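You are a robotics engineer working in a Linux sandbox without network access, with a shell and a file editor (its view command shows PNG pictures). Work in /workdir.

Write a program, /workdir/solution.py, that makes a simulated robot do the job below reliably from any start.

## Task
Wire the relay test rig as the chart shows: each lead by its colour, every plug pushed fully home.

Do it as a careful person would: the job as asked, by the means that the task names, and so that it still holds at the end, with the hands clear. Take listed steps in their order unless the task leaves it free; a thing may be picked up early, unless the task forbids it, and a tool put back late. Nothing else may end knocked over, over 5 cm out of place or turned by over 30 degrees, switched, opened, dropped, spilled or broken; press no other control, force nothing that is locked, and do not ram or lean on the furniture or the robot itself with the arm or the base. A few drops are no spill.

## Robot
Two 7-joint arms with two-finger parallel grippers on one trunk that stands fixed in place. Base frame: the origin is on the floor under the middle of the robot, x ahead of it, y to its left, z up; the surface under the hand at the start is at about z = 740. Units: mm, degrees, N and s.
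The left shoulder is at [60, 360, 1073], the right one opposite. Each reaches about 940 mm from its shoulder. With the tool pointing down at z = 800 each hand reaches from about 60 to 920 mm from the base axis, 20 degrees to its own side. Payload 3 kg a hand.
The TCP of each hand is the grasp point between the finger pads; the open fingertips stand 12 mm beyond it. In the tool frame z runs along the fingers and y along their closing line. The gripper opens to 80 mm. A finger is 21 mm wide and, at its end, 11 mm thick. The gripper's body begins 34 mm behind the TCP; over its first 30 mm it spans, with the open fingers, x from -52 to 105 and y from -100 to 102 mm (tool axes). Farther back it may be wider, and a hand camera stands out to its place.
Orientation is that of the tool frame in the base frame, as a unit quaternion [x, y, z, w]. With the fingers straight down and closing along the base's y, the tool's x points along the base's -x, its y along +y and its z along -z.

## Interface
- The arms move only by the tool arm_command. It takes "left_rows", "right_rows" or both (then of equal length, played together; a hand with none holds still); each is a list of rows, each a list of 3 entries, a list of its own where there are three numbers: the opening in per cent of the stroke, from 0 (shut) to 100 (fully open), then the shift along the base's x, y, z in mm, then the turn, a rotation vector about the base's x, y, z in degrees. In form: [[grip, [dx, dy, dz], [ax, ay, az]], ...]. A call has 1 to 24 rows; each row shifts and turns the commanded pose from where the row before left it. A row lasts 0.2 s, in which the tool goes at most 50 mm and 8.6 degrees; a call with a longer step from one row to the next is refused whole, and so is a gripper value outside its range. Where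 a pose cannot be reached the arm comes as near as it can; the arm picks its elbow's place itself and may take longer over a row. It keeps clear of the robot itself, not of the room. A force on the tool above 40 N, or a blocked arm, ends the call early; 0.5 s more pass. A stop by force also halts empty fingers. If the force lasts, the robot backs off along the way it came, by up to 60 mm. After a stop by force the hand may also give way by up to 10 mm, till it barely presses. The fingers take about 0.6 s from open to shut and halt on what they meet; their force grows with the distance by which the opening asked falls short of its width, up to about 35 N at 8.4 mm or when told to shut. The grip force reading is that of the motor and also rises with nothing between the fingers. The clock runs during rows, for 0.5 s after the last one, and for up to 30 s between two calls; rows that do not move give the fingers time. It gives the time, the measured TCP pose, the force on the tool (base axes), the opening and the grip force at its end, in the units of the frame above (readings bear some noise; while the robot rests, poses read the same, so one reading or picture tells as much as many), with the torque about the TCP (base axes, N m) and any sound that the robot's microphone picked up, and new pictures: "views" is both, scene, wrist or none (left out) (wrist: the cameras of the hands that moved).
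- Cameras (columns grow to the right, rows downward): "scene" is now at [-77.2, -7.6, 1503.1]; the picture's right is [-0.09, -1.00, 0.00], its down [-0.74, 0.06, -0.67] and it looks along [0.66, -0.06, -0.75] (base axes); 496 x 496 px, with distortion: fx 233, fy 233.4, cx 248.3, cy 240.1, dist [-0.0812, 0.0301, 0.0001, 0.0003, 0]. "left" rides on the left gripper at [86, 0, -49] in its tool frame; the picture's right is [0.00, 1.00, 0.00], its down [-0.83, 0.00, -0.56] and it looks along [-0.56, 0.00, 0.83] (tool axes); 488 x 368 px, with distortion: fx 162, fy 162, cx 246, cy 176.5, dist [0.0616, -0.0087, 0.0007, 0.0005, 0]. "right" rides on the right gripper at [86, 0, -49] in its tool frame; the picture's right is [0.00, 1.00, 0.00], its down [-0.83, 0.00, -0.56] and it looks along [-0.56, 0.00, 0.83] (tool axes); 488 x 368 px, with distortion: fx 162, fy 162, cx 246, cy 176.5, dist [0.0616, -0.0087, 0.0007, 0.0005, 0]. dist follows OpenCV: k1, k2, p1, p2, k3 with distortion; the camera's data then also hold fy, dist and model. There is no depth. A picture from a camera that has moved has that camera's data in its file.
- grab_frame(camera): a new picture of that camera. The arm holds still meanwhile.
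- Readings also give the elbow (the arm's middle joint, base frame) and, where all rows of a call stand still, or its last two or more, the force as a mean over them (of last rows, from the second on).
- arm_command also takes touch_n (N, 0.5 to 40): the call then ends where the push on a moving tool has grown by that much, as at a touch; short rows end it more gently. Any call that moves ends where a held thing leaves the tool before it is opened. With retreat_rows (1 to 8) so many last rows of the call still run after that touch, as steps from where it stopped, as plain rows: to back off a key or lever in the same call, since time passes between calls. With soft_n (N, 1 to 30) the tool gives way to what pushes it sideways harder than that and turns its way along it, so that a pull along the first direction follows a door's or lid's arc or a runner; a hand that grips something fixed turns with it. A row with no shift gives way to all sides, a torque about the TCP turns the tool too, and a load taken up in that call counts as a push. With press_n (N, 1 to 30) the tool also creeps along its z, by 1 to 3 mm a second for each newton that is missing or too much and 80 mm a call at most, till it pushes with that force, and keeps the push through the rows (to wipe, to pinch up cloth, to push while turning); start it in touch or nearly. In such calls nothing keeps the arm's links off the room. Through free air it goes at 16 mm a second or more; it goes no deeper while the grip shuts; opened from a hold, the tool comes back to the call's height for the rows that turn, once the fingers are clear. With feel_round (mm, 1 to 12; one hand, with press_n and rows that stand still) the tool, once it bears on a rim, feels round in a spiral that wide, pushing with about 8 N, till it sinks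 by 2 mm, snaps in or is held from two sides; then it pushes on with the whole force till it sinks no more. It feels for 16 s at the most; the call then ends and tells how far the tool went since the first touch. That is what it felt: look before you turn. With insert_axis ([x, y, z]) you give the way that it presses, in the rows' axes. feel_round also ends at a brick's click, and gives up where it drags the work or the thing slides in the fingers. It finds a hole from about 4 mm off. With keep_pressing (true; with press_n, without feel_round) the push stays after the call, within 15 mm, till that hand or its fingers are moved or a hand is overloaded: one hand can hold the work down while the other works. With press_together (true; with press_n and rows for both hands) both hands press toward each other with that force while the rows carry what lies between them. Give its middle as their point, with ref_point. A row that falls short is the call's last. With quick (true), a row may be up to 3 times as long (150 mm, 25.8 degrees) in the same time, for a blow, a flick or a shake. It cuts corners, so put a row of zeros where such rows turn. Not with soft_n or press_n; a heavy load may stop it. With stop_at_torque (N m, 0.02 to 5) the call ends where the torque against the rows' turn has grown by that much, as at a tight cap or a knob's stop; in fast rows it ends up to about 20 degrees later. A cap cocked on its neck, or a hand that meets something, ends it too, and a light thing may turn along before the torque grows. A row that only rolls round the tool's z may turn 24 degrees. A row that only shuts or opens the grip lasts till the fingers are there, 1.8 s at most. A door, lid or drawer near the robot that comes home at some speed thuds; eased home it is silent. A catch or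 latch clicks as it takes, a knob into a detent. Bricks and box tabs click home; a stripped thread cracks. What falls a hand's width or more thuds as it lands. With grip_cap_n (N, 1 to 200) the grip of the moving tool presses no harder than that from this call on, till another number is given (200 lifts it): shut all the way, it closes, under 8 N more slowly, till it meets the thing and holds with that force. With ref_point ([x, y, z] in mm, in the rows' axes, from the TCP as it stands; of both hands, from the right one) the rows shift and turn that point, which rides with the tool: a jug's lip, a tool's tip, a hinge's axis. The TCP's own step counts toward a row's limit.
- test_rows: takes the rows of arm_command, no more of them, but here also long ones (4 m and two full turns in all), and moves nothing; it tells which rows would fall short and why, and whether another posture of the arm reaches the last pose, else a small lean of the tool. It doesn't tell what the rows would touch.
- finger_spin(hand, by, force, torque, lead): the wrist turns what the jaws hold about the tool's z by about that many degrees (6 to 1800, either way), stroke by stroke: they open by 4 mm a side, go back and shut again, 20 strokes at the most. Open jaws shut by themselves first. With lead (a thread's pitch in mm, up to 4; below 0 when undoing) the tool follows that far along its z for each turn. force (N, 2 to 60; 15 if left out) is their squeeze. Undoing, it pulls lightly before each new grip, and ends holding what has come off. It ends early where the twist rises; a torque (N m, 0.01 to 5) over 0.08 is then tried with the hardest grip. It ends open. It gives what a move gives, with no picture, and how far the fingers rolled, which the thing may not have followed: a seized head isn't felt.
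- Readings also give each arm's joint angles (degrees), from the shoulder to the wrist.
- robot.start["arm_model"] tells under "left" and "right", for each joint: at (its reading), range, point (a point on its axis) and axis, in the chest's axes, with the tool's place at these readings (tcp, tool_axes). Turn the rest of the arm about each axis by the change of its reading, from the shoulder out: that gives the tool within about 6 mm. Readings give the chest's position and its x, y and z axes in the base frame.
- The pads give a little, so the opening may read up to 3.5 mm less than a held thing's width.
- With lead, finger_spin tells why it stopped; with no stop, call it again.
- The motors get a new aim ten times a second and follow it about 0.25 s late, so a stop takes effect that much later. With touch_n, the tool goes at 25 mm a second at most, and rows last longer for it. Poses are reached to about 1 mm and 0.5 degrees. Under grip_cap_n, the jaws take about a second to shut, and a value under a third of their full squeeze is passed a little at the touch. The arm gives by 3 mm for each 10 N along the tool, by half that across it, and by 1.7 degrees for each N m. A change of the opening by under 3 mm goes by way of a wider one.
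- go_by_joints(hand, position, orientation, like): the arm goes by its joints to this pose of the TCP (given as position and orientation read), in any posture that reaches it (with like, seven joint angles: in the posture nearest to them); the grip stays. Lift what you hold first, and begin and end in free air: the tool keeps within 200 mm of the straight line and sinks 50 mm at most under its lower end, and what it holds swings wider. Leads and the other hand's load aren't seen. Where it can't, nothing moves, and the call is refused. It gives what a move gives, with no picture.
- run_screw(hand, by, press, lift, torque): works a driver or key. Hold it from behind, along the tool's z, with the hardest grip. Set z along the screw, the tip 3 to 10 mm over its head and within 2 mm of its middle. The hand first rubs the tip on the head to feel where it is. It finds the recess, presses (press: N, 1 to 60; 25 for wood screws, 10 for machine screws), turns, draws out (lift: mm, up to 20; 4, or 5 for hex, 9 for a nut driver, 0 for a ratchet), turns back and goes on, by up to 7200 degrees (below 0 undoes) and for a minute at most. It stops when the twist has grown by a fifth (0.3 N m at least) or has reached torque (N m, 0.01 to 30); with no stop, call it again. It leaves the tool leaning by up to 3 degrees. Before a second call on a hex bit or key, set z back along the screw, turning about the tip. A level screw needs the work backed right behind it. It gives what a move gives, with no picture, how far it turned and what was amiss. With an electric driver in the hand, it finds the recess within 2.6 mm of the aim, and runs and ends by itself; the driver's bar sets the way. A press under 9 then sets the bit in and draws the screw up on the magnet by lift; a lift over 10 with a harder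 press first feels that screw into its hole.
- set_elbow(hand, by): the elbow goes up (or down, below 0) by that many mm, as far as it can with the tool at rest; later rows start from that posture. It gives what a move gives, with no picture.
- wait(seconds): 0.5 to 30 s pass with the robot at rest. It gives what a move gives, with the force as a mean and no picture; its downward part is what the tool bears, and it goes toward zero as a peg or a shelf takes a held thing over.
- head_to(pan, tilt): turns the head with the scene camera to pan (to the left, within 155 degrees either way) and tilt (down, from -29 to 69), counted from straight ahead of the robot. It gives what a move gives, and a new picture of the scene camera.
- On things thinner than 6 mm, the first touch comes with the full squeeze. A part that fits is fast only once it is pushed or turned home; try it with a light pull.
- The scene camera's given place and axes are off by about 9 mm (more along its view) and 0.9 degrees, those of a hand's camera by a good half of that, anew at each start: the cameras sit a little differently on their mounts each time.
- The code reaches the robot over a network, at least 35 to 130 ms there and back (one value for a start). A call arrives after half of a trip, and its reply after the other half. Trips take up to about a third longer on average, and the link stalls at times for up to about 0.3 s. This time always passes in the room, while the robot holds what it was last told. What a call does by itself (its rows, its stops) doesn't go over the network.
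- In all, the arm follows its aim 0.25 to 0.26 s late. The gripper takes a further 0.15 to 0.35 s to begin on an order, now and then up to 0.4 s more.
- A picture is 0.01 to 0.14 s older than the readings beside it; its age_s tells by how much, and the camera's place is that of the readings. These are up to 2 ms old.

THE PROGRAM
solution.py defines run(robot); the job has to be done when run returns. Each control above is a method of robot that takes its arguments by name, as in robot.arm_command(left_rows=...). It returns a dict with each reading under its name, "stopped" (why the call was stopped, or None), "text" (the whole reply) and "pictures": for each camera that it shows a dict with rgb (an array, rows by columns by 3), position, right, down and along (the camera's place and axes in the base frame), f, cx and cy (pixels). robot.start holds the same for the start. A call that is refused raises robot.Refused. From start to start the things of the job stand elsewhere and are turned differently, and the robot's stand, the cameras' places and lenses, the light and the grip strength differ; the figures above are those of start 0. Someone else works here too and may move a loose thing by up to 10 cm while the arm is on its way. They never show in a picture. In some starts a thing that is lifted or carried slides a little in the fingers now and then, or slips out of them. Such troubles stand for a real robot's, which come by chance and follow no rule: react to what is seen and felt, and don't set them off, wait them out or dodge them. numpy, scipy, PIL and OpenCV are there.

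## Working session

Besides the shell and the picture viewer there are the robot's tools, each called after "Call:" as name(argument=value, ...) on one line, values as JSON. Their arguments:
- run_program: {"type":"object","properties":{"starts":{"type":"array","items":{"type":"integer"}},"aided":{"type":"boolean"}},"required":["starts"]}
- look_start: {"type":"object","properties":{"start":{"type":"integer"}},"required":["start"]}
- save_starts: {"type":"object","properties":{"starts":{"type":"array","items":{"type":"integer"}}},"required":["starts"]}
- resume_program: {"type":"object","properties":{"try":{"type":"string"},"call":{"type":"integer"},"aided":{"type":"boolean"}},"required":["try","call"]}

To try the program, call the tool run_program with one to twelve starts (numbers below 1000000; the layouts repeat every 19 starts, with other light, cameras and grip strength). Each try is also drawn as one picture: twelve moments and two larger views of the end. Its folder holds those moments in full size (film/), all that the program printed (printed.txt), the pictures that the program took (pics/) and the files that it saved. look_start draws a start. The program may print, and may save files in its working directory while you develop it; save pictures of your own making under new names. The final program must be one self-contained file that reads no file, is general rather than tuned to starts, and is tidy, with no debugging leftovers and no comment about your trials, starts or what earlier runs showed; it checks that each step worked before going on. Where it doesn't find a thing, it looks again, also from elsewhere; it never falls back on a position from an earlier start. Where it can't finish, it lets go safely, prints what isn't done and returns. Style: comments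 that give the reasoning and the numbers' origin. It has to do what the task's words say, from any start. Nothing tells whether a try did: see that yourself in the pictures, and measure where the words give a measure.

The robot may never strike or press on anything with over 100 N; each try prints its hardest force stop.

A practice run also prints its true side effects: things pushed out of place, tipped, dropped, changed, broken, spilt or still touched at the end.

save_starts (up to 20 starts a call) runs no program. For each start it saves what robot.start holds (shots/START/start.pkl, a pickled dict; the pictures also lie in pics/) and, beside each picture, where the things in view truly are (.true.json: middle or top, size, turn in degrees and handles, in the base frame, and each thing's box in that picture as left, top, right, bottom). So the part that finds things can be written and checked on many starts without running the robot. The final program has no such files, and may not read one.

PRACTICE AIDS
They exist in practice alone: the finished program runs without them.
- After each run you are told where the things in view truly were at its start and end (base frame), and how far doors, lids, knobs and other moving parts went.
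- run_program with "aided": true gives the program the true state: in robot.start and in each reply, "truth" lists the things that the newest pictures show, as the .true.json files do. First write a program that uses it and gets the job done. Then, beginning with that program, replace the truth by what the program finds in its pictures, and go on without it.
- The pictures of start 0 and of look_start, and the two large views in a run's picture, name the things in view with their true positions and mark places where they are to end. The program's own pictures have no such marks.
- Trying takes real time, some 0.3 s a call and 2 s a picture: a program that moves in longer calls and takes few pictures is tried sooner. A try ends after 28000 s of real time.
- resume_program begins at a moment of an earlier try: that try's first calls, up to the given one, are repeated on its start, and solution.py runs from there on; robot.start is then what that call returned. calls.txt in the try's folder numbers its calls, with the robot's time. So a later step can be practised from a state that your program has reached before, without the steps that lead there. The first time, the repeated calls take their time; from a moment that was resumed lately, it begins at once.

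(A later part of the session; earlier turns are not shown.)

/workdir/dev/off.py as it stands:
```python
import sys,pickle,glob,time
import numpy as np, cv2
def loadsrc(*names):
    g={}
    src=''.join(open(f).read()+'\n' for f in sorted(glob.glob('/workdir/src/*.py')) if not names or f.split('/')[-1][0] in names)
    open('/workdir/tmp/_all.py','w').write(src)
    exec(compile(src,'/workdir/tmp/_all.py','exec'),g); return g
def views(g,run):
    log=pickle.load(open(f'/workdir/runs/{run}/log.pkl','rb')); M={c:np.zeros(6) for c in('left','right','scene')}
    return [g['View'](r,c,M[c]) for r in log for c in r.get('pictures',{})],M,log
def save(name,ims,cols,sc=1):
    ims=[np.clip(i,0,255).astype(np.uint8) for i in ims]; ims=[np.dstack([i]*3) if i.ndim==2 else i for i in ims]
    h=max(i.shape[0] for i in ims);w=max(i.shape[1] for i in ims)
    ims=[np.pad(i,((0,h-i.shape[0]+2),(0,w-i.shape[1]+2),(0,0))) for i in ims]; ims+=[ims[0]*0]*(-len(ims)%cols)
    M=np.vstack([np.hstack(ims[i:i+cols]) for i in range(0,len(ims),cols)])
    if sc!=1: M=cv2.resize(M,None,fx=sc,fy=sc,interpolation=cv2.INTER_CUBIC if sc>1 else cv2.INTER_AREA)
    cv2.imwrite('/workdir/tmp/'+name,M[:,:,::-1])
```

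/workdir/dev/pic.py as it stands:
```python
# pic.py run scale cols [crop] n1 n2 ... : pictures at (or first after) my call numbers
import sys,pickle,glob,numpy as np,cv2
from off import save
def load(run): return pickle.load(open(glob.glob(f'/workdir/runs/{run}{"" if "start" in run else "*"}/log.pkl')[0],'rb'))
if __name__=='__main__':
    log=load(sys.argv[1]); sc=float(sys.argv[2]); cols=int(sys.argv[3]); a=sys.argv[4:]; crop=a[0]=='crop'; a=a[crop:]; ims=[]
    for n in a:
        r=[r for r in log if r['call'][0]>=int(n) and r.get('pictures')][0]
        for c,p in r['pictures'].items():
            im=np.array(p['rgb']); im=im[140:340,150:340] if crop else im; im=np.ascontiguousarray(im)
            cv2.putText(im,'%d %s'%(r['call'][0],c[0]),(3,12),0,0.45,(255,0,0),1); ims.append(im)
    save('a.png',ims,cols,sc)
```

```bash
cd /workdir && cat > dev/sb.sh <<'EOF'
#!/bin/bash
# sb.sh RUN : the last lines before each setback
for d in /workdir/runs/$1_start*; do awk -v r=${d##*start} '/ GRIP /{g=$4" "$5" "$(NF-4)" "$(NF-3)" "$(NF-2); a="";b=""} /SETBACK/{ s=g"|"substr(b,index(b," ")); if (s!=last) print r": "g" | "a" | "b; last=s} !/travel|leg|jump/{a=b; b=$0}' $d/q.txt; done | sed -E "s/array//g; s/ +/ /g; s/\('true'[^|]*//g; s/(\.[0-9])[0-9]+/\1/g; s/ 746\. ?//g; s/\[[0-9]+\] [0-9]+ GRIP[^|]*//" | cut -c1-${2:-170}
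EOF
chmod +x dev/sb.sh; dev/sb.sh 026 | grep -v '^13'; cd dev; python3 pic.py 026_start13 1 2 587 859; cp ../tmp/a.png ../tmp/b.png; python3 pic.py 026_start10 1 2 670 666; python3 -c "
from PIL import Image
a,b=Image.open('../tmp/a.png'),Image.open('../tmp/b.png'); c=Image.new('RGB',(a.width,a.height+b.height)); c.paste(b,(0,0)); c.paste(a,(0,b.height)); c.save('../tmp/a.png')"
```

```text
10: plug red left 0 44 | [666] sighted [(([456. , 466.5,]), 72, 1.2)] 0.1 | [670] sighted [] None
10: plug green left 0 44 | [840] sighted [(([440.1, 460.5,]), 59, 1.2)] 0.6 | [846] sighted [] None
14: stow black left 0 44 | | [235] sighted [] None
14: plug green left 0 44 | | [608] sighted [] None
14: plug black left 0 44 | [628] sighted [(([549.5, 390.7,]), -160, 1.0)] 2.3 | [631] sighted [] None
14: plug black left 0 44 | | [653] sighted [(([550. , 391.1,]), -160, 1.0)] 4.3
14: plug black left 0 44 | [750] sighted [(([630.5, 302.5,]), 68, 1.1)] 0.2 | [753] sighted [] None
16: fetch yellow right 70 44 | [576] sighted [(([ 457.9, -446.8,]), 172, 1.2)] 1.7 | [576] way fetch yellow right [-10. -10. -10. -10. -10. -10. -10. -10. -10. -10.] None
16: plug yellow left 0 44 | [655] sighted [(([ 399.2, -421.4,]), -64, 1.1)] 1.5 | [661] sighted [] None
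16: fetch yellow right -110 50 | [695] sighted [(([ 399.5, -422.4,]), -64, 1.2)] 2.2 | [695] way fetch yellow right [-10. -10. -10. -10. -10. -10. -10. -10. -10. -10.] No
16: plug yellow right 0 44 | | [717] sighted [] None
17: plug red left 0 50 | | [322] sighted [] None
17: plug red right 0 50 | [342] sighted [(([361.8, 201.3,]), 50, 1.2)] 0.9 | [347] sighted [] None
17: plug black left 0 50 | [616] sighted [(([363.7, 256.5,]), 75, 1.1)] 0.1 | [619] sighted [] None
17: plug green left 0 44 | [872] sighted [(([369.2, 259.3,]), 71, 1.1)] 0.2 | [875] sighted [] None
18: fetch yellow right -70 44 | [159] down [-0.9 0.7 -0.6] [0.6 0.8 0. ] | [160] shut 23.5 34.2 [-0.9 0.1 5.9] [-0.4 1.8 2. ]
18: stow blue right 0 44 | [285] way stow blue right [3.6 3.3] (([ 893.3, -476.3, 756.7]), 15, 44.0) | [291] down [ 0.3 -0. 13.5] [-2.9 -0.1 0.2]
18: stow blue right 0 0 | [699] way stow blue right [6.8] (([ 873.3, -441.3, 770.7]), 15, 44.0) | [702] down [0. 0. 9.] [ 0.5 -0.8 0.3]
```

View /workdir/tmp/a.png

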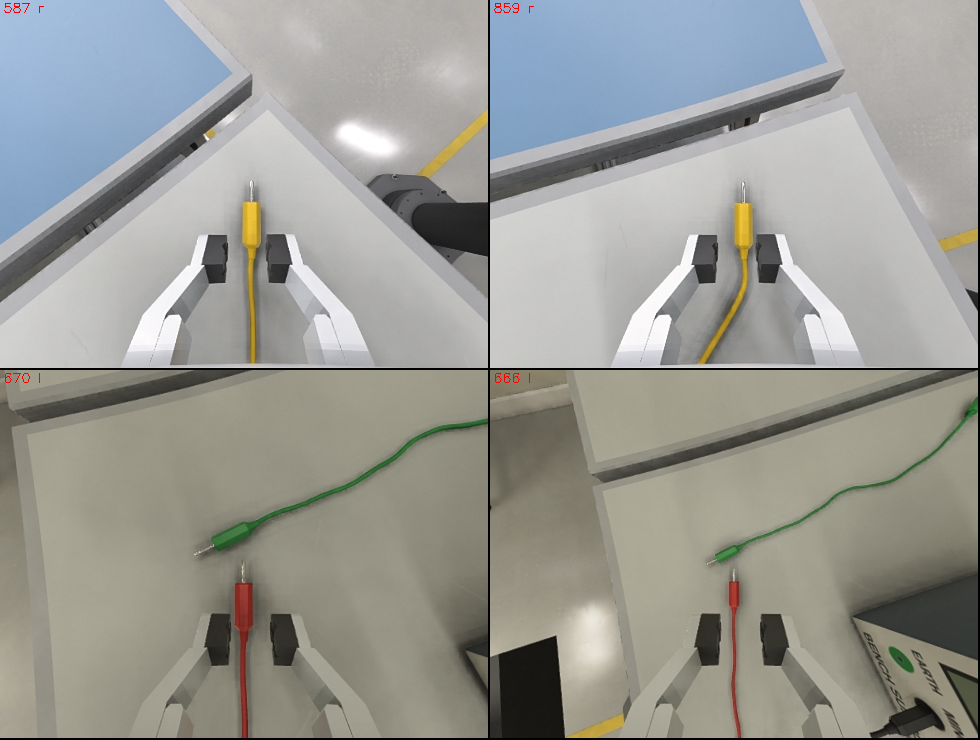

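```bash
cd /workdir/dev && cat > multi.py <<'EOF'
# multi.py scale cols RUN:n ... -> tmp/a.png
import sys,subprocess
from PIL import Image
ims=[]
for a in sys.argv[3:]:
    run,n=a.split(':'); subprocess.run(['python3','pic.py',run,sys.argv[1],'1',n],capture_output=True); ims.append(Image.open('../tmp/a.png').copy())
c=int(sys.argv[2]); w,h=ims[0].size; out=Image.new('RGB',(w*c,h*-(-len(ims)//c)))
for k,im in enumerate(ims): out.paste(im,(k%c*w,k//c*h))
out.save('../tmp/a.png')
EOF
python3 multi.py 1 2 026_start14:235 026_start14:608 026_start16:717 026_start17:322
```

```text
(no output)
```

View /workdir/tmp/a.png

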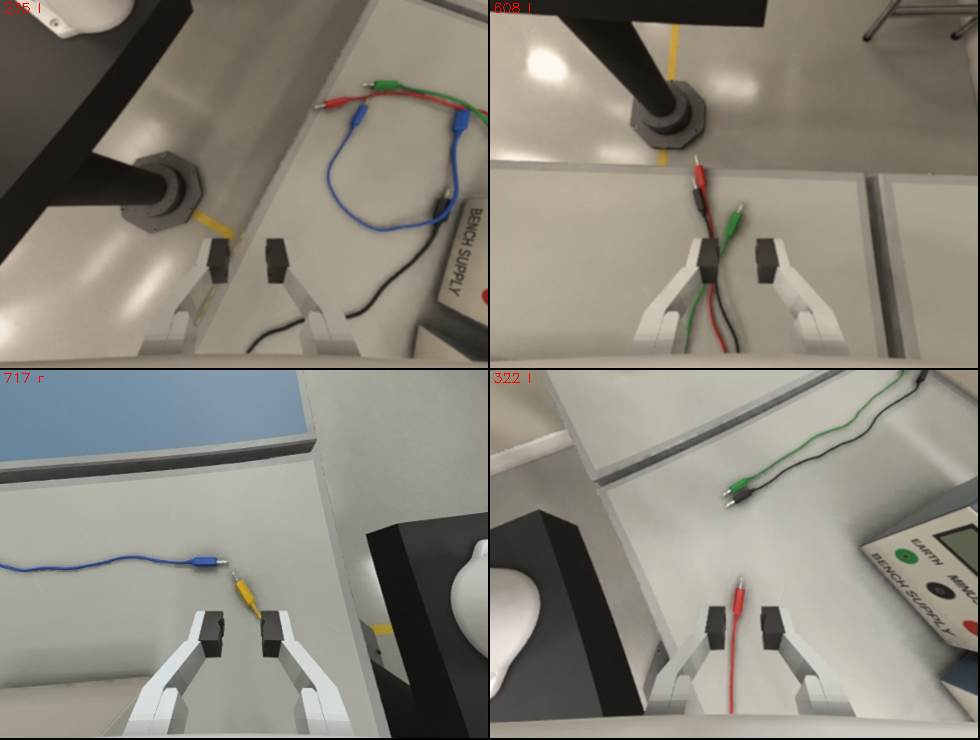

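```bash
cd /workdir && dev/q 026_start16 565 576 'hidden' 210 | tail -n +3 | head -24; dev/q 026_start16 679 695 'hidden|ranked' 170 | tail -9; for s in 8 17 10 18 16 14 2 13; do grep -c '  travel' runs/026_start$s/q.txt; done | xargs;  for s in 8 17 10 18 16 14 2 13; do grep -c '  jump' runs/026_start$s/q.txt; done | xargs; for s in 8 17 10 18 16 14 2 13; do grep -c 'refused' runs/026_start$s/q.txt; done | xargs; grep -h '  ?' runs/026_start*/q.txt | sed -E 's/^\[[0-9]+\] +//; s/[0-9]+/N/g' | cut -c1-120 | sort | uniq -c | sort -rn | head -5
```

```text
[565] IN True ('true', [534.0, 250.0, 792.0], ([ 60.4, 1. , -98.7]), 90)
[565] ranked [('yel', -447, 'r', 70, 44, 'f', 1.6, 21.0), ('yel', -447, 'r', 70, 50, 'f', 1.7, 21.1), ('blu', -472, 'r', 110, 44, 'f', 1.5, 21.5), ('blu', -472, 'r', 70, 44, 'f', 1.5, 21.5), ('yel', -447, 'r', 
[565] way fetch yellow right [-10. -10. -10. -10. 6.8] (([ 454.2, -427.6, 756.7]), 50.0, 44.0)
[565] 981 GRIP fetch yellow [ 460. -447.3 746. ] 170 right 70 44 jig 4
[565] jump [ 462. -447.6 970. ] 100.1 [ 13.2 59.2 61.4 97.1 -107.8 67.6 -72. ] -1.0 0.5
[573] sighted [(([ 457.5, -447.1, 746. ]), 171, 1.2)] 1.5
[576] sighted [(([ 457.9, -446.8, 746. ]), 172, 1.2)] 1.7
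[576] way fetch yellow right [-10. -10. -10. -10. -10. -10. -10. -10. -10. -10.] None
[576] SETBACK
[679] way fetch yellow right [-10. -1.3 -1.3 -10. -1.3 -6.5 -1.3 -10. -1.3 -1.3] None
[679] way fetch yellow right [-1.5 -1.5 -1.5 -1.5 -1.5 -1.5 -1.5 -1.5 -1.5 -1.5] None
[679] way fetch yellow right [-10. -10. 6.] (([ 320.2, -424.1, 756.7]), 50.0, 50.0)
[679] 1141 GRIP fetch yellow [ 397.9 -415.9 746. ] -59 right -110 50 meter 2
[690] sighted [(([ 399.5, -422.1, 746. ]), -64, 1.2)] 2.1
[695] sighted [(([ 399.5, -422.4, 746. ]), -64, 1.2)] 2.2
[695] way fetch yellow right [-10. -10. -10. -10. -10. -10. -10. -10. -10. -10.] None
[695] SETBACK
6 3 1 0 0 0 0 0
8 6 4 4 6 4 2 4
0 0 0 0 0 0 0 0
```

```bash
cd /workdir; wc -l src/*; cat dev/build.sh; cat src/g_job.py
```

```text
  145 src/a_base.py
  163 src/b_rig.py
   38 src/c_chart.py
  231 src/d_leads.py
  169 src/e_0chain.py
  190 src/e_arm.py
   50 src/f_hand.py
  673 src/g_job.py
 1659 total
#!/bin/bash
cd /workdir
if [ "$1" = final ]; then cat src/*.py | grep -v '^ *say(' > solution.py; else cat src/*.py dev/rec.py $1 > solution.py; fi
python3 -m py_compile solution.py && wc -l solution.py

# ---------------------------------------------------------------------------
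# Grips
# ---------------------------------------------------------------------------
DROP = GRIP_Z - TABLE - PLUG_RADIUS - 0.5      # so far under the TCP a held plug's axis runs
CARRY_Z = TABLE + 95.0      # the fingers pass over the plugs that are in their sockets
STAND_OFF = 105.0           # from this far before its panel the camera sees a socket well
SHOULDER = 29.0             # from the TCP to the shoulder, with the pads at the body's rear end
# A way to hold a plug: its heading less the hand's, the hand's lean and opening, where
# along the body and how high the TCP goes, and the widths that tell of a good hold.
Hold = namedtuple('Hold', 'turn lean opening offset z widths')
HOLDS = [
    # In line and leaning, the only hold that can plug in.
    *(Hold(0, lean, 22.0, BODY / 2 - SHOULDER, GRIP_Z, (11.3, 15.0)) for lean in (LEAN, 50.0)),
    Hold(180, LEAN, 22.0, 0.0, GRIP_Z, (10.5, 18.0)),
    # Upright, the fingertips pass over the 4 mm leads and still reach under the body's widest edge at 6 mm.
    *(Hold(turn, 0.0, 22.0, -3.0, TABLE + 15.7, (10.5, 15.0)) for turn in (0, 180)),
    # The palm is 200 mm wide, so a plug that lies along a panel is taken from
    # corner to corner, pin and lead passing beside the fingertips.
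    *(Hold(turn, lean, 54.0, -2.0, GRIP_Z, (24.0, 42.0)) for turn in (70, -70, 110, -110) for lean in (LEAN, 50.0))]
# Lean and roll of the hand at a socket, the plainest first. Where the next instrument
# stands forward, leaning keeps the palm back and rolling lifts its end over that lid.
STANCES = [(LEAN, 0.0), (50.0, 0.0)] + [(50.0, side * roll) for roll in (10, 15, 20, 25, 30) for side in (1, -1)]
# A lead that hangs from the hand ends 462 mm under the TCP and 58 mm behind it.
HANG_Z, HANG_BACK = TABLE + 490.0, 58.0
LAID = 470.0                # from the TCP to where the lower pin lands, so that the lead ends up taut
Socket = namedtuple('Socket', 'box number')
Stance = namedtuple('Stance', 'lean roll room')
# errand is 'fetch' (lay the plug where it can be taken in line), 'stow' (lay the
# lead beside the instruments) or 'plug'.
Grip = namedtuple('Grip', 'plug arm hold pose socket errand cost')
Plan = namedtuple('Plan', 'way then ease')      # the poses after the grip, and those that follow at a socket


def grip_pose(middle, heading, hold):
    return Pose(at_height(middle + hold.offset * along(heading), hold.z), heading - hold.turn, hold.lean)


def socket_pose(socket, distance, rise, lean=LEAN, roll=0.0):
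    """The hand facing a socket, its TCP so far before the panel and over the socket's axis."""
    heading = socket.box.heading
    point = socket.box.sockets()[socket.number] - distance * along(heading) + rise * rolled_up(heading, roll)
    return Pose(point, heading, lean, roll)


def paying_out(top, end, bow=0.0):
    """Poses from where a lead hangs free down to end: first till its lower plug touches, then
    about round that plug, so that the lead neither drags nor piles up. bow bends the way along y."""
    return [Pose(top.point + (end.point - top.point) * (across, across, down) + (0, bow * np.sin(np.pi * across), 0),
                 *(a + across * (b - a) for a, b in zip(top[1:], end[1:])))
            for across, down in ((0, 0), (0, 0), (0, 0), (0, 0.07), (0.1, 0.18), (0.3, 0.29), (0.55, 0.42), (0.85, 0.72), (1, 1))]


def before_socket(socket, lean, roll, rise=DROP, distance=STAND_OFF):
    """The hand with the pin still 30 mm from the panel, or nearer, and clear over the plugs beside it."""
    return socket_pose(socket, min(SHOULDER + PIN + 30, distance), rise + 20, lean, roll)


def stance_at(socket, walls, lean=None, shoulder=SHOULDER):
    """The plainest stance that leaves 4 mm of room with the plug home, else the roomiest."""
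    tried = []
    for angles in STANCES if lean is None else [(lean, roll) for _, roll in STANCES]:
        pose = socket_pose(socket, shoulder, DROP, *angles)
        tried.append(Stance(*angles, min(clearance(walls, pose, 20.0), headroom(pose, 20.0))))
        if tried[-1].room >= 4:
            break
    return max(tried, key=lambda stance: stance.room)


def clutter(bench, colour, middles, headings, hold):
    """How badly other leads are in the way of a hold: about 2 for a lead that a fingertip would catch."""
    leads, plugs = bench.others(colour), bench.others(colour, 7)
    headings = np.asarray(headings, float)
    tcp = middles + hold.offset * along(headings)
    finger = patch(np.linspace(-9, 9, 7), np.linspace(7, hold.opening / 2 + 13, 8))
    fingers = placed(np.r_[finger, finger * (1, -1)], tcp, headings - hold.turn)
    cost = (17 if hold.lean else 2) * bench.read(leads, fingers).mean(-1) + 15 * bench.read(plugs, fingers).mean(-1)
    if hold.lean > LEAN:      # the plug on the palm's back then comes down to 6 mm
        cost += 3 * bench.read(plugs, placed(patch((-75, -65, -55), np.arange(-18, 19, 6)), tcp, headings - hold.turn)).max(-1)
    return cost + 8 * bench.read(leads, placed(patch(np.linspace(-24, 30, 19), (-4, 0, 4)), middles, headings)).mean(-1)


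def held_shoulder(view, colour, drop):
    """How far the shoulder of a plug held in line stands before the TCP; None if
    no plug shows there. drop is its depth under the TCP."""
    heading = np.degrees(np.arctan2(view.axes[0, 1], -view.axes[1, 1]))
    ahead = np.arange(14, 46, 0.5)
    filled = plug_profile(view, colour, view.tcp - drop * UP, heading, ahead)[:, 13:28].mean(1) > 0.7
    if not filled[4:10].all() or filled.all():
        return None
    return ahead[4 + np.argmin(filled[4:])]


def standing_out(view, socket, colour):
    """By how many mm a plug in a socket is short of home, from where its body
    narrows to the lead (6 mm wide in the picture); None if there is no such plug."""
    away = np.arange(20, 58, 0.5)
    share = plug_profile(view, colour, socket.box.sockets()[socket.number], socket.box.heading + 180, away)
    width = cv2.morphologyEx(0.5 * share.sum(1), cv2.MORPH_CLOSE, np.ones((15, 1), np.uint8)).ravel()
    body = np.median(width[:16])
    return away[np.argmin(width > (body + 6) / 2)] - BODY if body > 9.5 else None


# ---------------------------------------------------------------------------
# The job
# ---------------------------------------------------------------------------
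class Job:
    def __init__(self, robot):
        self.robot = robot
        self.arms = [Arm(robot, side) for side in ('left', 'right')]
        self.boxes, self.wiring, self.bench = [], None, None
        self.stowed = {}        # colour: its lane beside the instruments, 0 being the outermost
        self.fetched = dict.fromkeys(COLOURS, 0)      # how often in a row a plug of that lead was only shifted
        self.due = []           # the leads that may be plugged in now
        self.setbacks = []      # grips that came to nothing
        self.active = None

    def use(self, arm):
        """The arms share the space before the panels, so they take turns."""
        for other in self.arms:
            if other is not arm:
                other.park()
        self.active = arm

    def look_from(self, arm, *poses):
        """A picture from the first of the poses that the arm gets to, or None."""
        self.use(arm)
        for pose in poses:
            if arm.travel(pose):
                return arm.look()
        return None

    # -- Finding things ------------------------------------------------------
    def find_jig(self):
        front = rough_jig(View(self.robot.start, 'scene', np.zeros(6)))
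        for arm in self.arms:
            arm.park()
        for pan, tilt in ((0, 48), (0, 38), (20, 48), (-20, 48)):
            if front is None:
                front = rough_jig(View(self.robot.head_to(pan=pan, tilt=tilt), 'scene', np.zeros(6)))
        return front

    def find_instruments(self, front, back):
        """Sights the sockets with both hands from three sides each, which also
        tells how the cameras sit. back moves the lookouts away from the panels."""
        views = []
        for arm in reversed(self.arms):
            for dx, dy, heading in ((-130, 260, 75), (-160, 130, 80), (-160, -10, 60), (-130, 20, -20)):
                point = at_height(front + (dx - back, dy * arm.sign), HIGH + 10 + abs(back))
                views.append(self.look_from(arm, Pose(point, heading * arm.sign)))
        views = [view for view in views if view]
        boxes = []
        # The supply stands about 240 mm to the left of the jig, the meter as far to its right.
        for name, dy in (('jig', 0), ('supply', 240), ('meter', -240)):
            near = boxes[0].pose[:2] + (0, dy) if boxes else front
            pose, evidence = find_row(views, name, near, np.array([80.0, 70.0]) + abs(back), np.arange(-35, 36, 2.5), slack=2)
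            say(name, pose, evidence)
            if np.sort(evidence)[1] < 0.5:
                return False
            boxes.append(Instrument(name, pose))
        for _ in range(2):
            sightings = [s for view in views for box in boxes for s in sight_sockets(view, box)]
            if {s[1] for s in sightings} != set(boxes):
                return False
            misses = adjust(sightings, boxes, {arm.side: arm.mount for arm in self.arms})
        say('survey', len(misses), 'median %.2f max %.2f' % (np.median(misses), misses.max()), [b.pose for b in boxes], [a.mount for a in self.arms])
        if np.percentile(misses, 80) > 1.0:      # something was moved meanwhile
            return False
        self.boxes, self.bench = boxes, Bench(boxes)
        for arm in self.arms:      # the chart's foot begins 245 mm behind the panels
            arm.chain.boxes, arm.fence = boxes, self.bench.middle[0] + 40
        for view in views:
            view.mask_fingers()
        self.bench.update(views)
        return True

    def read_wiring(self):
        jig = self.boxes[0]
        for arm, dx, dy, z in ((0, -20, 30, 340), (0, -70, 60, 320), (1, -20, -30, 340), (1, -90, -60, 360)):
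            view = self.look_from(self.arms[arm], Pose(at_height(jig.pose[:2] + (dx, dy), TABLE + z), 0.0, 80.0))
            chart = view and read_chart(view, jig)
            if chart:
                named = {box.name: box for box in self.boxes}
                self.wiring = {colour: [Socket(named[name], k) for name, k in ends] for colour, ends in chart.items()}
                say(chart)
                return True
        return False

    def overview(self, arm, spots, z=HIGH + 40):
        """Looks down from spots: ahead of the panels' middle and toward the arm's side.
        At this small lean the fingers hide nothing nearer than the bench's edge."""
        views = []
        for dx, dy in spots:
            point, view = at_height(self.bench.middle + (dx, dy * arm.sign), z), None
            for looker in sorted(self.arms, key=lambda other: other is not arm):
                x = max(point[0], 420 - abs(point[1] - 360 * looker.sign) ** 2 / 700)      # not too near the shoulder
                poses = [Pose(np.array([x, *point[1:]]), heading * looker.sign, 20.0) for heading in (30, 60, 90, 120, 150)]
                ease = np.minimum(looker.chain.best(poses), 0.6)
                if not view and ease.max() > 0 and point[1] * looker.sign > -280:      # nor under the other arm
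                    view = self.look_from(looker, *(poses[n] for n in np.argsort(-ease, kind='stable')[:2]))
            views.append(view)
        self.bench.update([view for view in views if view])

    def resight(self, view, socket):
        """Brings an instrument's pose up to date; False if too little of it showed."""
        sightings = sight_sockets(view, socket.box)
        if len(sightings) < 2 and socket.number not in [s[2] for s in sightings]:
            return False
        say('  resight', socket.box.name, len(sightings), socket.box.pose)
        adjust(sightings, [socket.box], {})
        say('         ', socket.box.pose)
        return True

    # -- Choosing ------------------------------------------------------------
    def empty(self, *colours):
        return [socket for colour in colours or COLOURS for socket in self.wiring[colour]
                if socket.number not in socket.box.filled]

    def side(self, colour):
        """1 for a lead that belongs left of the jig's middle, else -1."""
        middle = np.mean([socket.box.sockets()[socket.number][1] for socket in self.wiring[colour]])
        return 1 if middle > self.boxes[0].pose[1] else -1

    def in_front(self):
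        """The leads that still lie loose before the panels."""
        return [c for c in COLOURS if self.bench.loose(c) == 2 and c not in self.stowed]

    def must_wait(self, colour):
        """Whether this lead's plugs would be in the way of the rolled hand at another empty socket."""
        own = self.empty(colour)
        now, then = obstacles(self.boxes), obstacles(self.boxes, own)
        return any(stance_at(other, then).room < min(stance_at(other, now).room - 0.5, 3.0)
                   for other in self.empty() if other not in own)

    def grips(self, plug, arm, hold, walls):
        """What can be done with this hold on a plug, each errand with what speaks against it."""
        pose = grip_pose(plug.middle, plug.heading, hold)
        pose = pose._replace(heading=wrap(pose.heading - 50 * arm.sign) + 50 * arm.sign)
        cost = float(arm.chain.strain(pose.point, pose.heading, hold.lean))
        room = clearance(walls, pose, hold.opening) if cost < np.inf else 0
        if room < 3:
            return []
        colour, own = plug.colour, arm.sign == self.side(plug.colour)
        cost += float(clutter(self.bench, colour, plug.middle, plug.heading, hold)) + max(10 - room, 0) / 10
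        cost += 0.1 * (arm is not self.active) + 0.5 * (not own) + 0.3 * (hold.turn % 180 != 0) + 0.15 * (hold.lean != LEAN)
        for old in self.setbacks:
            if old.plug.colour == colour and np.linalg.norm(old.plug.middle - plug.middle) < 20:
                cost += 1.5 if (old.arm, old.hold.turn, old.hold.lean > 0) == (arm, hold.turn, hold.lean > 0) else 0.3
        # The end nearer the middle goes first; the other plug then lies outside the finished leads.
        socket = min(self.empty(colour), key=lambda s: s.box is not self.boxes[0])
        costs, whole = {'fetch': cost + 1.2 + self.fetched[colour]}, self.bench.loose(colour) == 2
        if hold.turn == 0 and own and whole:
            costs['stow'] = cost + (1.0 + self.fetched[colour]) * (colour in self.due)
        if hold.turn == 0 and colour in self.due and (own or not whole) and hold.lean >= stance_at(socket, walls).lean:
< truncated lines 269-409 >
...n self.setbacks:
            cost += 0.5 * (np.linalg.norm(spots - old.plug.middle, axis=1) < 30)
        keep = np.argsort(cost)[:min(4000, np.isfinite(cost).sum())]
        for hold, weight in ((HOLDS[0], 2.0), (grip.hold, 0.7)):
            cost[keep] += weight * clutter(bench, plug.colour, spots[keep], heading[keep], hold)
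        offered = []
        for n in keep[np.argsort(cost[keep])]:
            pose = grip_pose(spots[n], heading[n], grip.hold)
            if (all(np.linalg.norm(spots[n] - spots[m]) + abs(heading[n] - heading[m]) > 40 for m in offered)
                    and all(clearance(walls, grip_pose(spots[n], heading[n] + swing, HOLDS[0]), 22.0) > 12
                            for swing in (0, -turned[n] / 3))
                    and clearance(walls, pose, grip.hold.opening) > 8):
                offered.append(n)
                for way in islice(self.routes(grip.arm, grip.pose, pose), 1):
                    yield way + [pose._replace(heading=way[-1].heading + wrap(pose.heading - way[-1].heading))], []

    # -- Handling ------------------------------------------------------------
    def sight_plug(self, grip, radius):
        """The same grip on the plug as a new picture shows it; None if it is gone or worse off."""
        shown = [p for p in self.bench.update([grip.arm.look()], radius)
                 if p.colour == grip.plug.colour and np.linalg.norm(p.middle - grip.plug.middle) < 40
                 and abs(wrap(p.heading - grip.plug.heading)) < 40]
        new = next((g for plug in shown for g in self.grips(plug, grip.arm, grip.hold, obstacles(self.boxes))
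                    if g.errand == grip.errand), None)
        say('  sighted', [(p.middle, round(p.heading), round(p.fit, 2)) for p in shown], new and round(new.cost, 2))
        if not new or new.cost > grip.cost + 1:
            return None
        return new._replace(pose=new.pose._replace(heading=grip.pose.heading + wrap(new.pose.heading - grip.pose.heading)))

    def approach(self, grip, then):
        """Brings the open fingers just over a plug, looking twice on the way in case it was moved."""
        arm = grip.arm
        self.use(arm)
        arm.opening = grip.hold.opening
        top, *down = self.descent(grip)
        grip = arm.travel(top, [*down, grip.pose, *then]) and self.sight_plug(grip, 450.0)
        if not grip or not arm.carry(*self.descent(grip), mm=35, rest=1):
            return None
        return self.sight_plug(grip, 130.0)

    def take(self, grip):
        """Grips the plug and lifts it. Returns how far its axis runs under the TCP, or None."""
        arm, hold = grip.arm, grip.hold
        over = lifted(grip.pose, hold.z + 14)
        if not arm.ready(over, grip.pose) or not arm.move(over, mm=12, rest=1):
            return None
        arm.settle(over)
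        if arm.move(arm.aim._replace(point=arm.aim.point - 14 * UP), mm=4, rest=1, touch_n=3.5) and not hold.lean:
            arm.settle(grip.pose)
        short = arm.read('position')[2] - hold.z
        say('  down', arm.read('position') - grip.pose.point, arm.read('force'))
        if short > 6:      # on top of a plug
            return None
        arm.set_grip(0.0)
        say('  shut', arm.read('grip_width'), arm.read('finger_force'), arm.read('force'), arm.read('position') - grip.pose.point)
        narrow, wide = hold.widths
        if narrow < arm.read('grip_width') < wide:
            self.bench.forget(grip.plug.colour)
            self.stowed.pop(grip.plug.colour, None)
            if arm.move(lifted(arm.aim, GRIP_Z + 30), mm=12) and narrow < arm.read('grip_width') < wide:
                return DROP + short
            self.set_down(arm, hold.z, hold.opening)
        else:
            arm.set_grip(hold.opening)
        return None

    def set_down(self, arm, z, opening):
        """Lowers the hand to z or till it or its load touches, and opens it."""
        if arm.read('grip_width') > 2:
            if arm.aim.point[2] > z + 26:
                arm.carry(lifted(arm.aim, z + 25), mm=25)
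            if arm.aim.point[2] < z + 30 and arm.ready(lifted(arm.aim, z)):
                arm.move(lifted(arm.aim, z + 0.5), mm=5, touch_n=3.5)
        arm.set_grip(opening)

    def plug_in(self, grip, drop):
        """From before the socket: finds the hole and pushes the plug home. True once it is in."""
        arm, socket, colour, lean = grip.arm, grip.socket, grip.plug.colour, grip.pose.lean
        lookout = arm.aim
        distance = -socket.box.local(lookout.point)[0]
        # The picture doesn't tell how the plug tips in the fingers, so a miss is tried again higher and lower.
        for rise in (drop, drop + 4.5, drop - 4.5):
            view = arm.look()
            shoulder = held_shoulder(view, colour, drop)
            say('  held', shoulder, arm.read('grip_width'), TRUTH(arm, colour))
            if not shoulder or not SHOULDER - 8 < shoulder < SHOULDER + 5:
                return False
            if not self.resight(view, socket) and distance > 85:      # from nearer, the camera only grazes the panel
                return False
            stance, way = stance_at(socket, obstacles(self.boxes), lean, shoulder), along(socket.box.heading)
            say('  stance', stance)
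            if stance.room < 0 and shoulder < SHOULDER - 2:      # it has slid, and the palm needs that length
                return False

            def pose(depth):
                return socket_pose(socket, shoulder + PIN - depth, rise, lean, stance.roll)

            def depth():
                return (arm.read('position') - pose(0).point) @ way

            arm.heard, found = '', False
            clear = before_socket(socket, lean, stance.roll, rise, distance)
            if arm.carry(clear, mm=18) and arm.ready(pose(-15), pose(PIN)) and arm.move(pose(-15), pose(-5), mm=15, rest=1):
                arm.settle(pose(-5))
                say('  before', arm.read('position') - pose(-5).point, arm.read('force'), TRUTH(arm, colour), socket.box.sockets()[socket.number])
                arm.move(arm.aim._replace(point=arm.aim.point + 10 * way), mm=1.5, touch_n=3.0)
                say('  touch %.1f' % depth(), arm.read('position') - pose(depth()).point)
                arm.press(way, 10.0, 5, feel_round=5.0)
                say('  felt %.1f' % depth(), arm.read('position') - pose(depth()).point, arm.heard)
                found = depth() > 4
                if found and self.push_home(arm, socket, depth):
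                    return True
                arm.move(arm.aim._replace(point=arm.aim.point - (depth() + 12) * way), mm=6)
            arm.carry(clear, lookout, mm=20, rest=1)
            if found:
                break
        return False

    def push_home(self, arm, socket, depth):
        """The spring pin takes about 8 N and the lightest instrument slides at 15, so a
        plug that binds is rocked in instead of pushed harder. It snaps as it gets home."""
        way = along(socket.box.heading)
        arm.press(way, 10.0, 8)
        for degrees in (2.0, 3.5, 5.0, 5.0, 5.0, 5.0, 5.0):
            say('  pushed %.1f' % depth(), arm.read('force'), arm.read('torque') * 10, arm.heard)
            if 'snap' in arm.heard:
                break
            arm.wiggle(way, 10.0, socket.box.sockets()[socket.number] + 4 * way, degrees)
        return 'snap' in arm.heard or depth() > PIN - 2

    def leave(self, arm, socket):
        """Lets go of a plug in its socket and draws the fingers off it, up and back."""
        arm.set_grip(20.0)
        way = along(socket.box.heading)
        off = arm.aim._replace(point=arm.aim.point - 14 * way + 16 * rolled_up(arm.aim.heading, arm.aim.roll))
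        arm.move(off, mm=14)
        arm.carry(*arm.easiest([off._replace(point=at_height(off.point - 20 * way, HIGH - 25))])[0], mm=20)

    def inspect(self, arm, socket):
        """Looks down on a socket and those beside it: {socket: mm short of home}.
        A plug that isn't there counts as loose again."""
        pose = socket_pose(socket, 65.0, HIGH - SOCKET_Z)
        poses = [pose._replace(heading=pose.heading + outward * arm.sign) for outward in (0, 20, 40)]
        view = self.look_from(arm, *(poses[n] for n in np.argsort(-np.minimum(arm.chain.best(poses), 0.3), kind='stable')))
        short, box = {}, socket.box
        for k, colour in list(box.filled.items()) if view else ():
            if abs(k - socket.number) <= 1:
                out = standing_out(view, Socket(box, k), colour)
                say('  seat', colour, box.name, k, out)
                if out is None:
                    del box.filled[k]
                else:
                    short[Socket(box, k)] = out
        return short

    def reseat(self, arm, socket, short):
        """Takes hold of a plug that stands out of its socket and pushes it again."""
        stance = stance_at(socket, obstacles(self.boxes))
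        over, pose = (socket_pose(socket, SHOULDER + short + back, DROP + up, stance.lean, stance.roll)
                      for back, up in ((14, 25), (0, 0)))
        arm.opening, arm.heard = 20.0, ''
        if arm.carry(lifted(over, HIGH), over, mm=20) and arm.ready(pose) and arm.move(pose, mm=5, touch_n=5.0):
            arm.set_grip(0.0)
            self.push_home(arm, socket, lambda: PIN - short + (arm.read('position') - pose.point) @ along(pose.heading))
        self.leave(arm, socket)

    def check(self, arm, socket):
        """True if the plug is home, if need be after pushing it twice more."""
        for attempt in range(3):
            short = self.inspect(arm, socket).get(socket)
            if short is None or short < 2.5:
                return short is not None
            if attempt < 2:
                self.reseat(arm, socket, short)
        return False

    def handle(self, grip, plan):
        """One errand with one plug. False if it came to nothing."""
        say('%.0f' % grip.arm.reply['time'], 'GRIP', grip.errand, grip.plug.colour, grip.plug.middle, round(grip.plug.heading), grip.arm.side, grip.hold.turn, round(grip.hold.lean), grip.socket.box.name, grip.socket.number)
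        grip = self.approach(grip, plan.way + plan.then)
        plan = grip and self.plan(grip, grip.arm.joints())
        if not plan:
            return False
        way = plan.way
        arm, socket, colour, lane = grip.arm, grip.socket, grip.plug.colour, self.free_lane(grip.plug.colour)
        drop = self.take(grip)
        if not drop:
            return False
        self.fetched[colour] = 0 if grip.errand == 'plug' else self.fetched[colour] + (grip.errand == 'fetch' or colour in self.due)
        plugging, hung = grip.errand == 'plug', max(pose.point[2] for pose in way) > HIGH
        carried = arm.carry(*(way if plugging else way[:-1]), mm=32, span=6 if hung else 1, rest=1)
        say('  carried', carried, arm.read('joint angles'), arm.read('grip_width'))
        if carried and not plugging:
            if grip.errand == 'stow':
                self.stowed[colour] = lane
            self.set_down(arm, way[-1].point[2], grip.hold.opening)
            return True
        if carried and self.plug_in(grip, drop):
            socket.box.filled[socket.number] = colour
            self.leave(arm, socket)
            home = self.check(arm, socket)
            say('  IN', home, TRUTH(arm, colour))
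            return home
        # Whatever went wrong, a plug that is still held is laid on a free spot.
        if arm.read('grip_width') > 2:
            here = grip.plug._replace(middle=arm.aim.point, heading=arm.aim.heading + grip.hold.turn)
            plan = self.plan(grip._replace(plug=here, pose=arm.aim, errand='fetch'), arm.joints())
            arm.carry(*(plan.way[:-1] if plan else ()), mm=32)
        self.set_down(arm, grip.hold.z, grip.hold.opening)
        return False

    def unseated(self):
        """Goes over all the plugs once more, since later leads may have pulled at them."""
        sockets = [Socket(box, k) for box in self.boxes for k in sorted(box.filled)]
        bad = []
        for socket in sorted(sockets, key=lambda s: s.box.sockets()[s.number][1]):
            arm = self.arms[0 if socket.box.sockets()[socket.number][1] > 0 else 1]
            if socket.number in socket.box.filled and not self.check(arm, socket):
                bad.append(socket)
        return [socket for socket in bad if socket.number in socket.box.filled]

    def wire(self):
        """Works till all sockets are full or no way is left; returns the plugs that aren't home."""
        searches = 0
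        for _ in range(45):
            if not self.empty():
                unseated = self.unseated()
                if not self.empty():
                    return unseated
            grip, plan = self.choose()
            lost = [c for c in COLOURS if self.bench.loose(c) and not self.bench.plugs[c]]
            if searches < (2 if grip else 6) and (not grip or (lost and grip.errand == 'plug')):
                say('SEARCH', lost)
                dx, z = ((0, 40), (40, 10), (-40, 80))[searches % 3]
                for arm in self.arms:
                    self.overview(arm, [(dx + x, y) for x, y in ((220, 480), (0, 480), (-185, 420), (-185, 180), (-185, -60))], HIGH + z)
                searches += 1
            elif grip:
                worked = self.handle(grip, plan)
                if not worked:
                    say('  SETBACK')
                    self.setbacks.append(grip)
                self.look_after(grip, worked)
            else:
                break
        return self.unseated()

    def look_after(self, grip, worked):
        """Looks where the lead has gone, and at those that it may have moved."""
        arm, colour = grip.arm, grip.plug.colour
        if not self.bench.loose(colour):
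            return
        if arm.rise():
            self.bench.update([arm.look()])
        spots = [(-185, 300)]
        if colour in self.stowed or not worked:
            spots.insert(0, (0, 480))
        if self.in_front() or not worked:
            spots += [(-185, 50), (-185, -200)]
        self.overview(arm, spots)

    def run(self):
        """Does the job; returns what is left undone."""
        front = self.find_jig()
        if front is None or not any(self.find_instruments(front, back) for back in (0, 30, -20)):
            return ['the instruments were not found']
        if not self.read_wiring():
            return ['the chart could not be read']
        unseated = self.wire()
        return [f'{colour} plug not home in {socket.box.name} {socket.box.terminals[socket.number][0]}'
                for colour in COLOURS for socket in self.wiring[colour] if socket in self.empty() + unseated]


def run(robot):
    job = Job(robot)
    undone = job.run()
    for arm in job.arms:
        arm.park()
    print('Not done: ' + '; '.join(undone) if undone else 'The rig is wired as the chart shows.')
```

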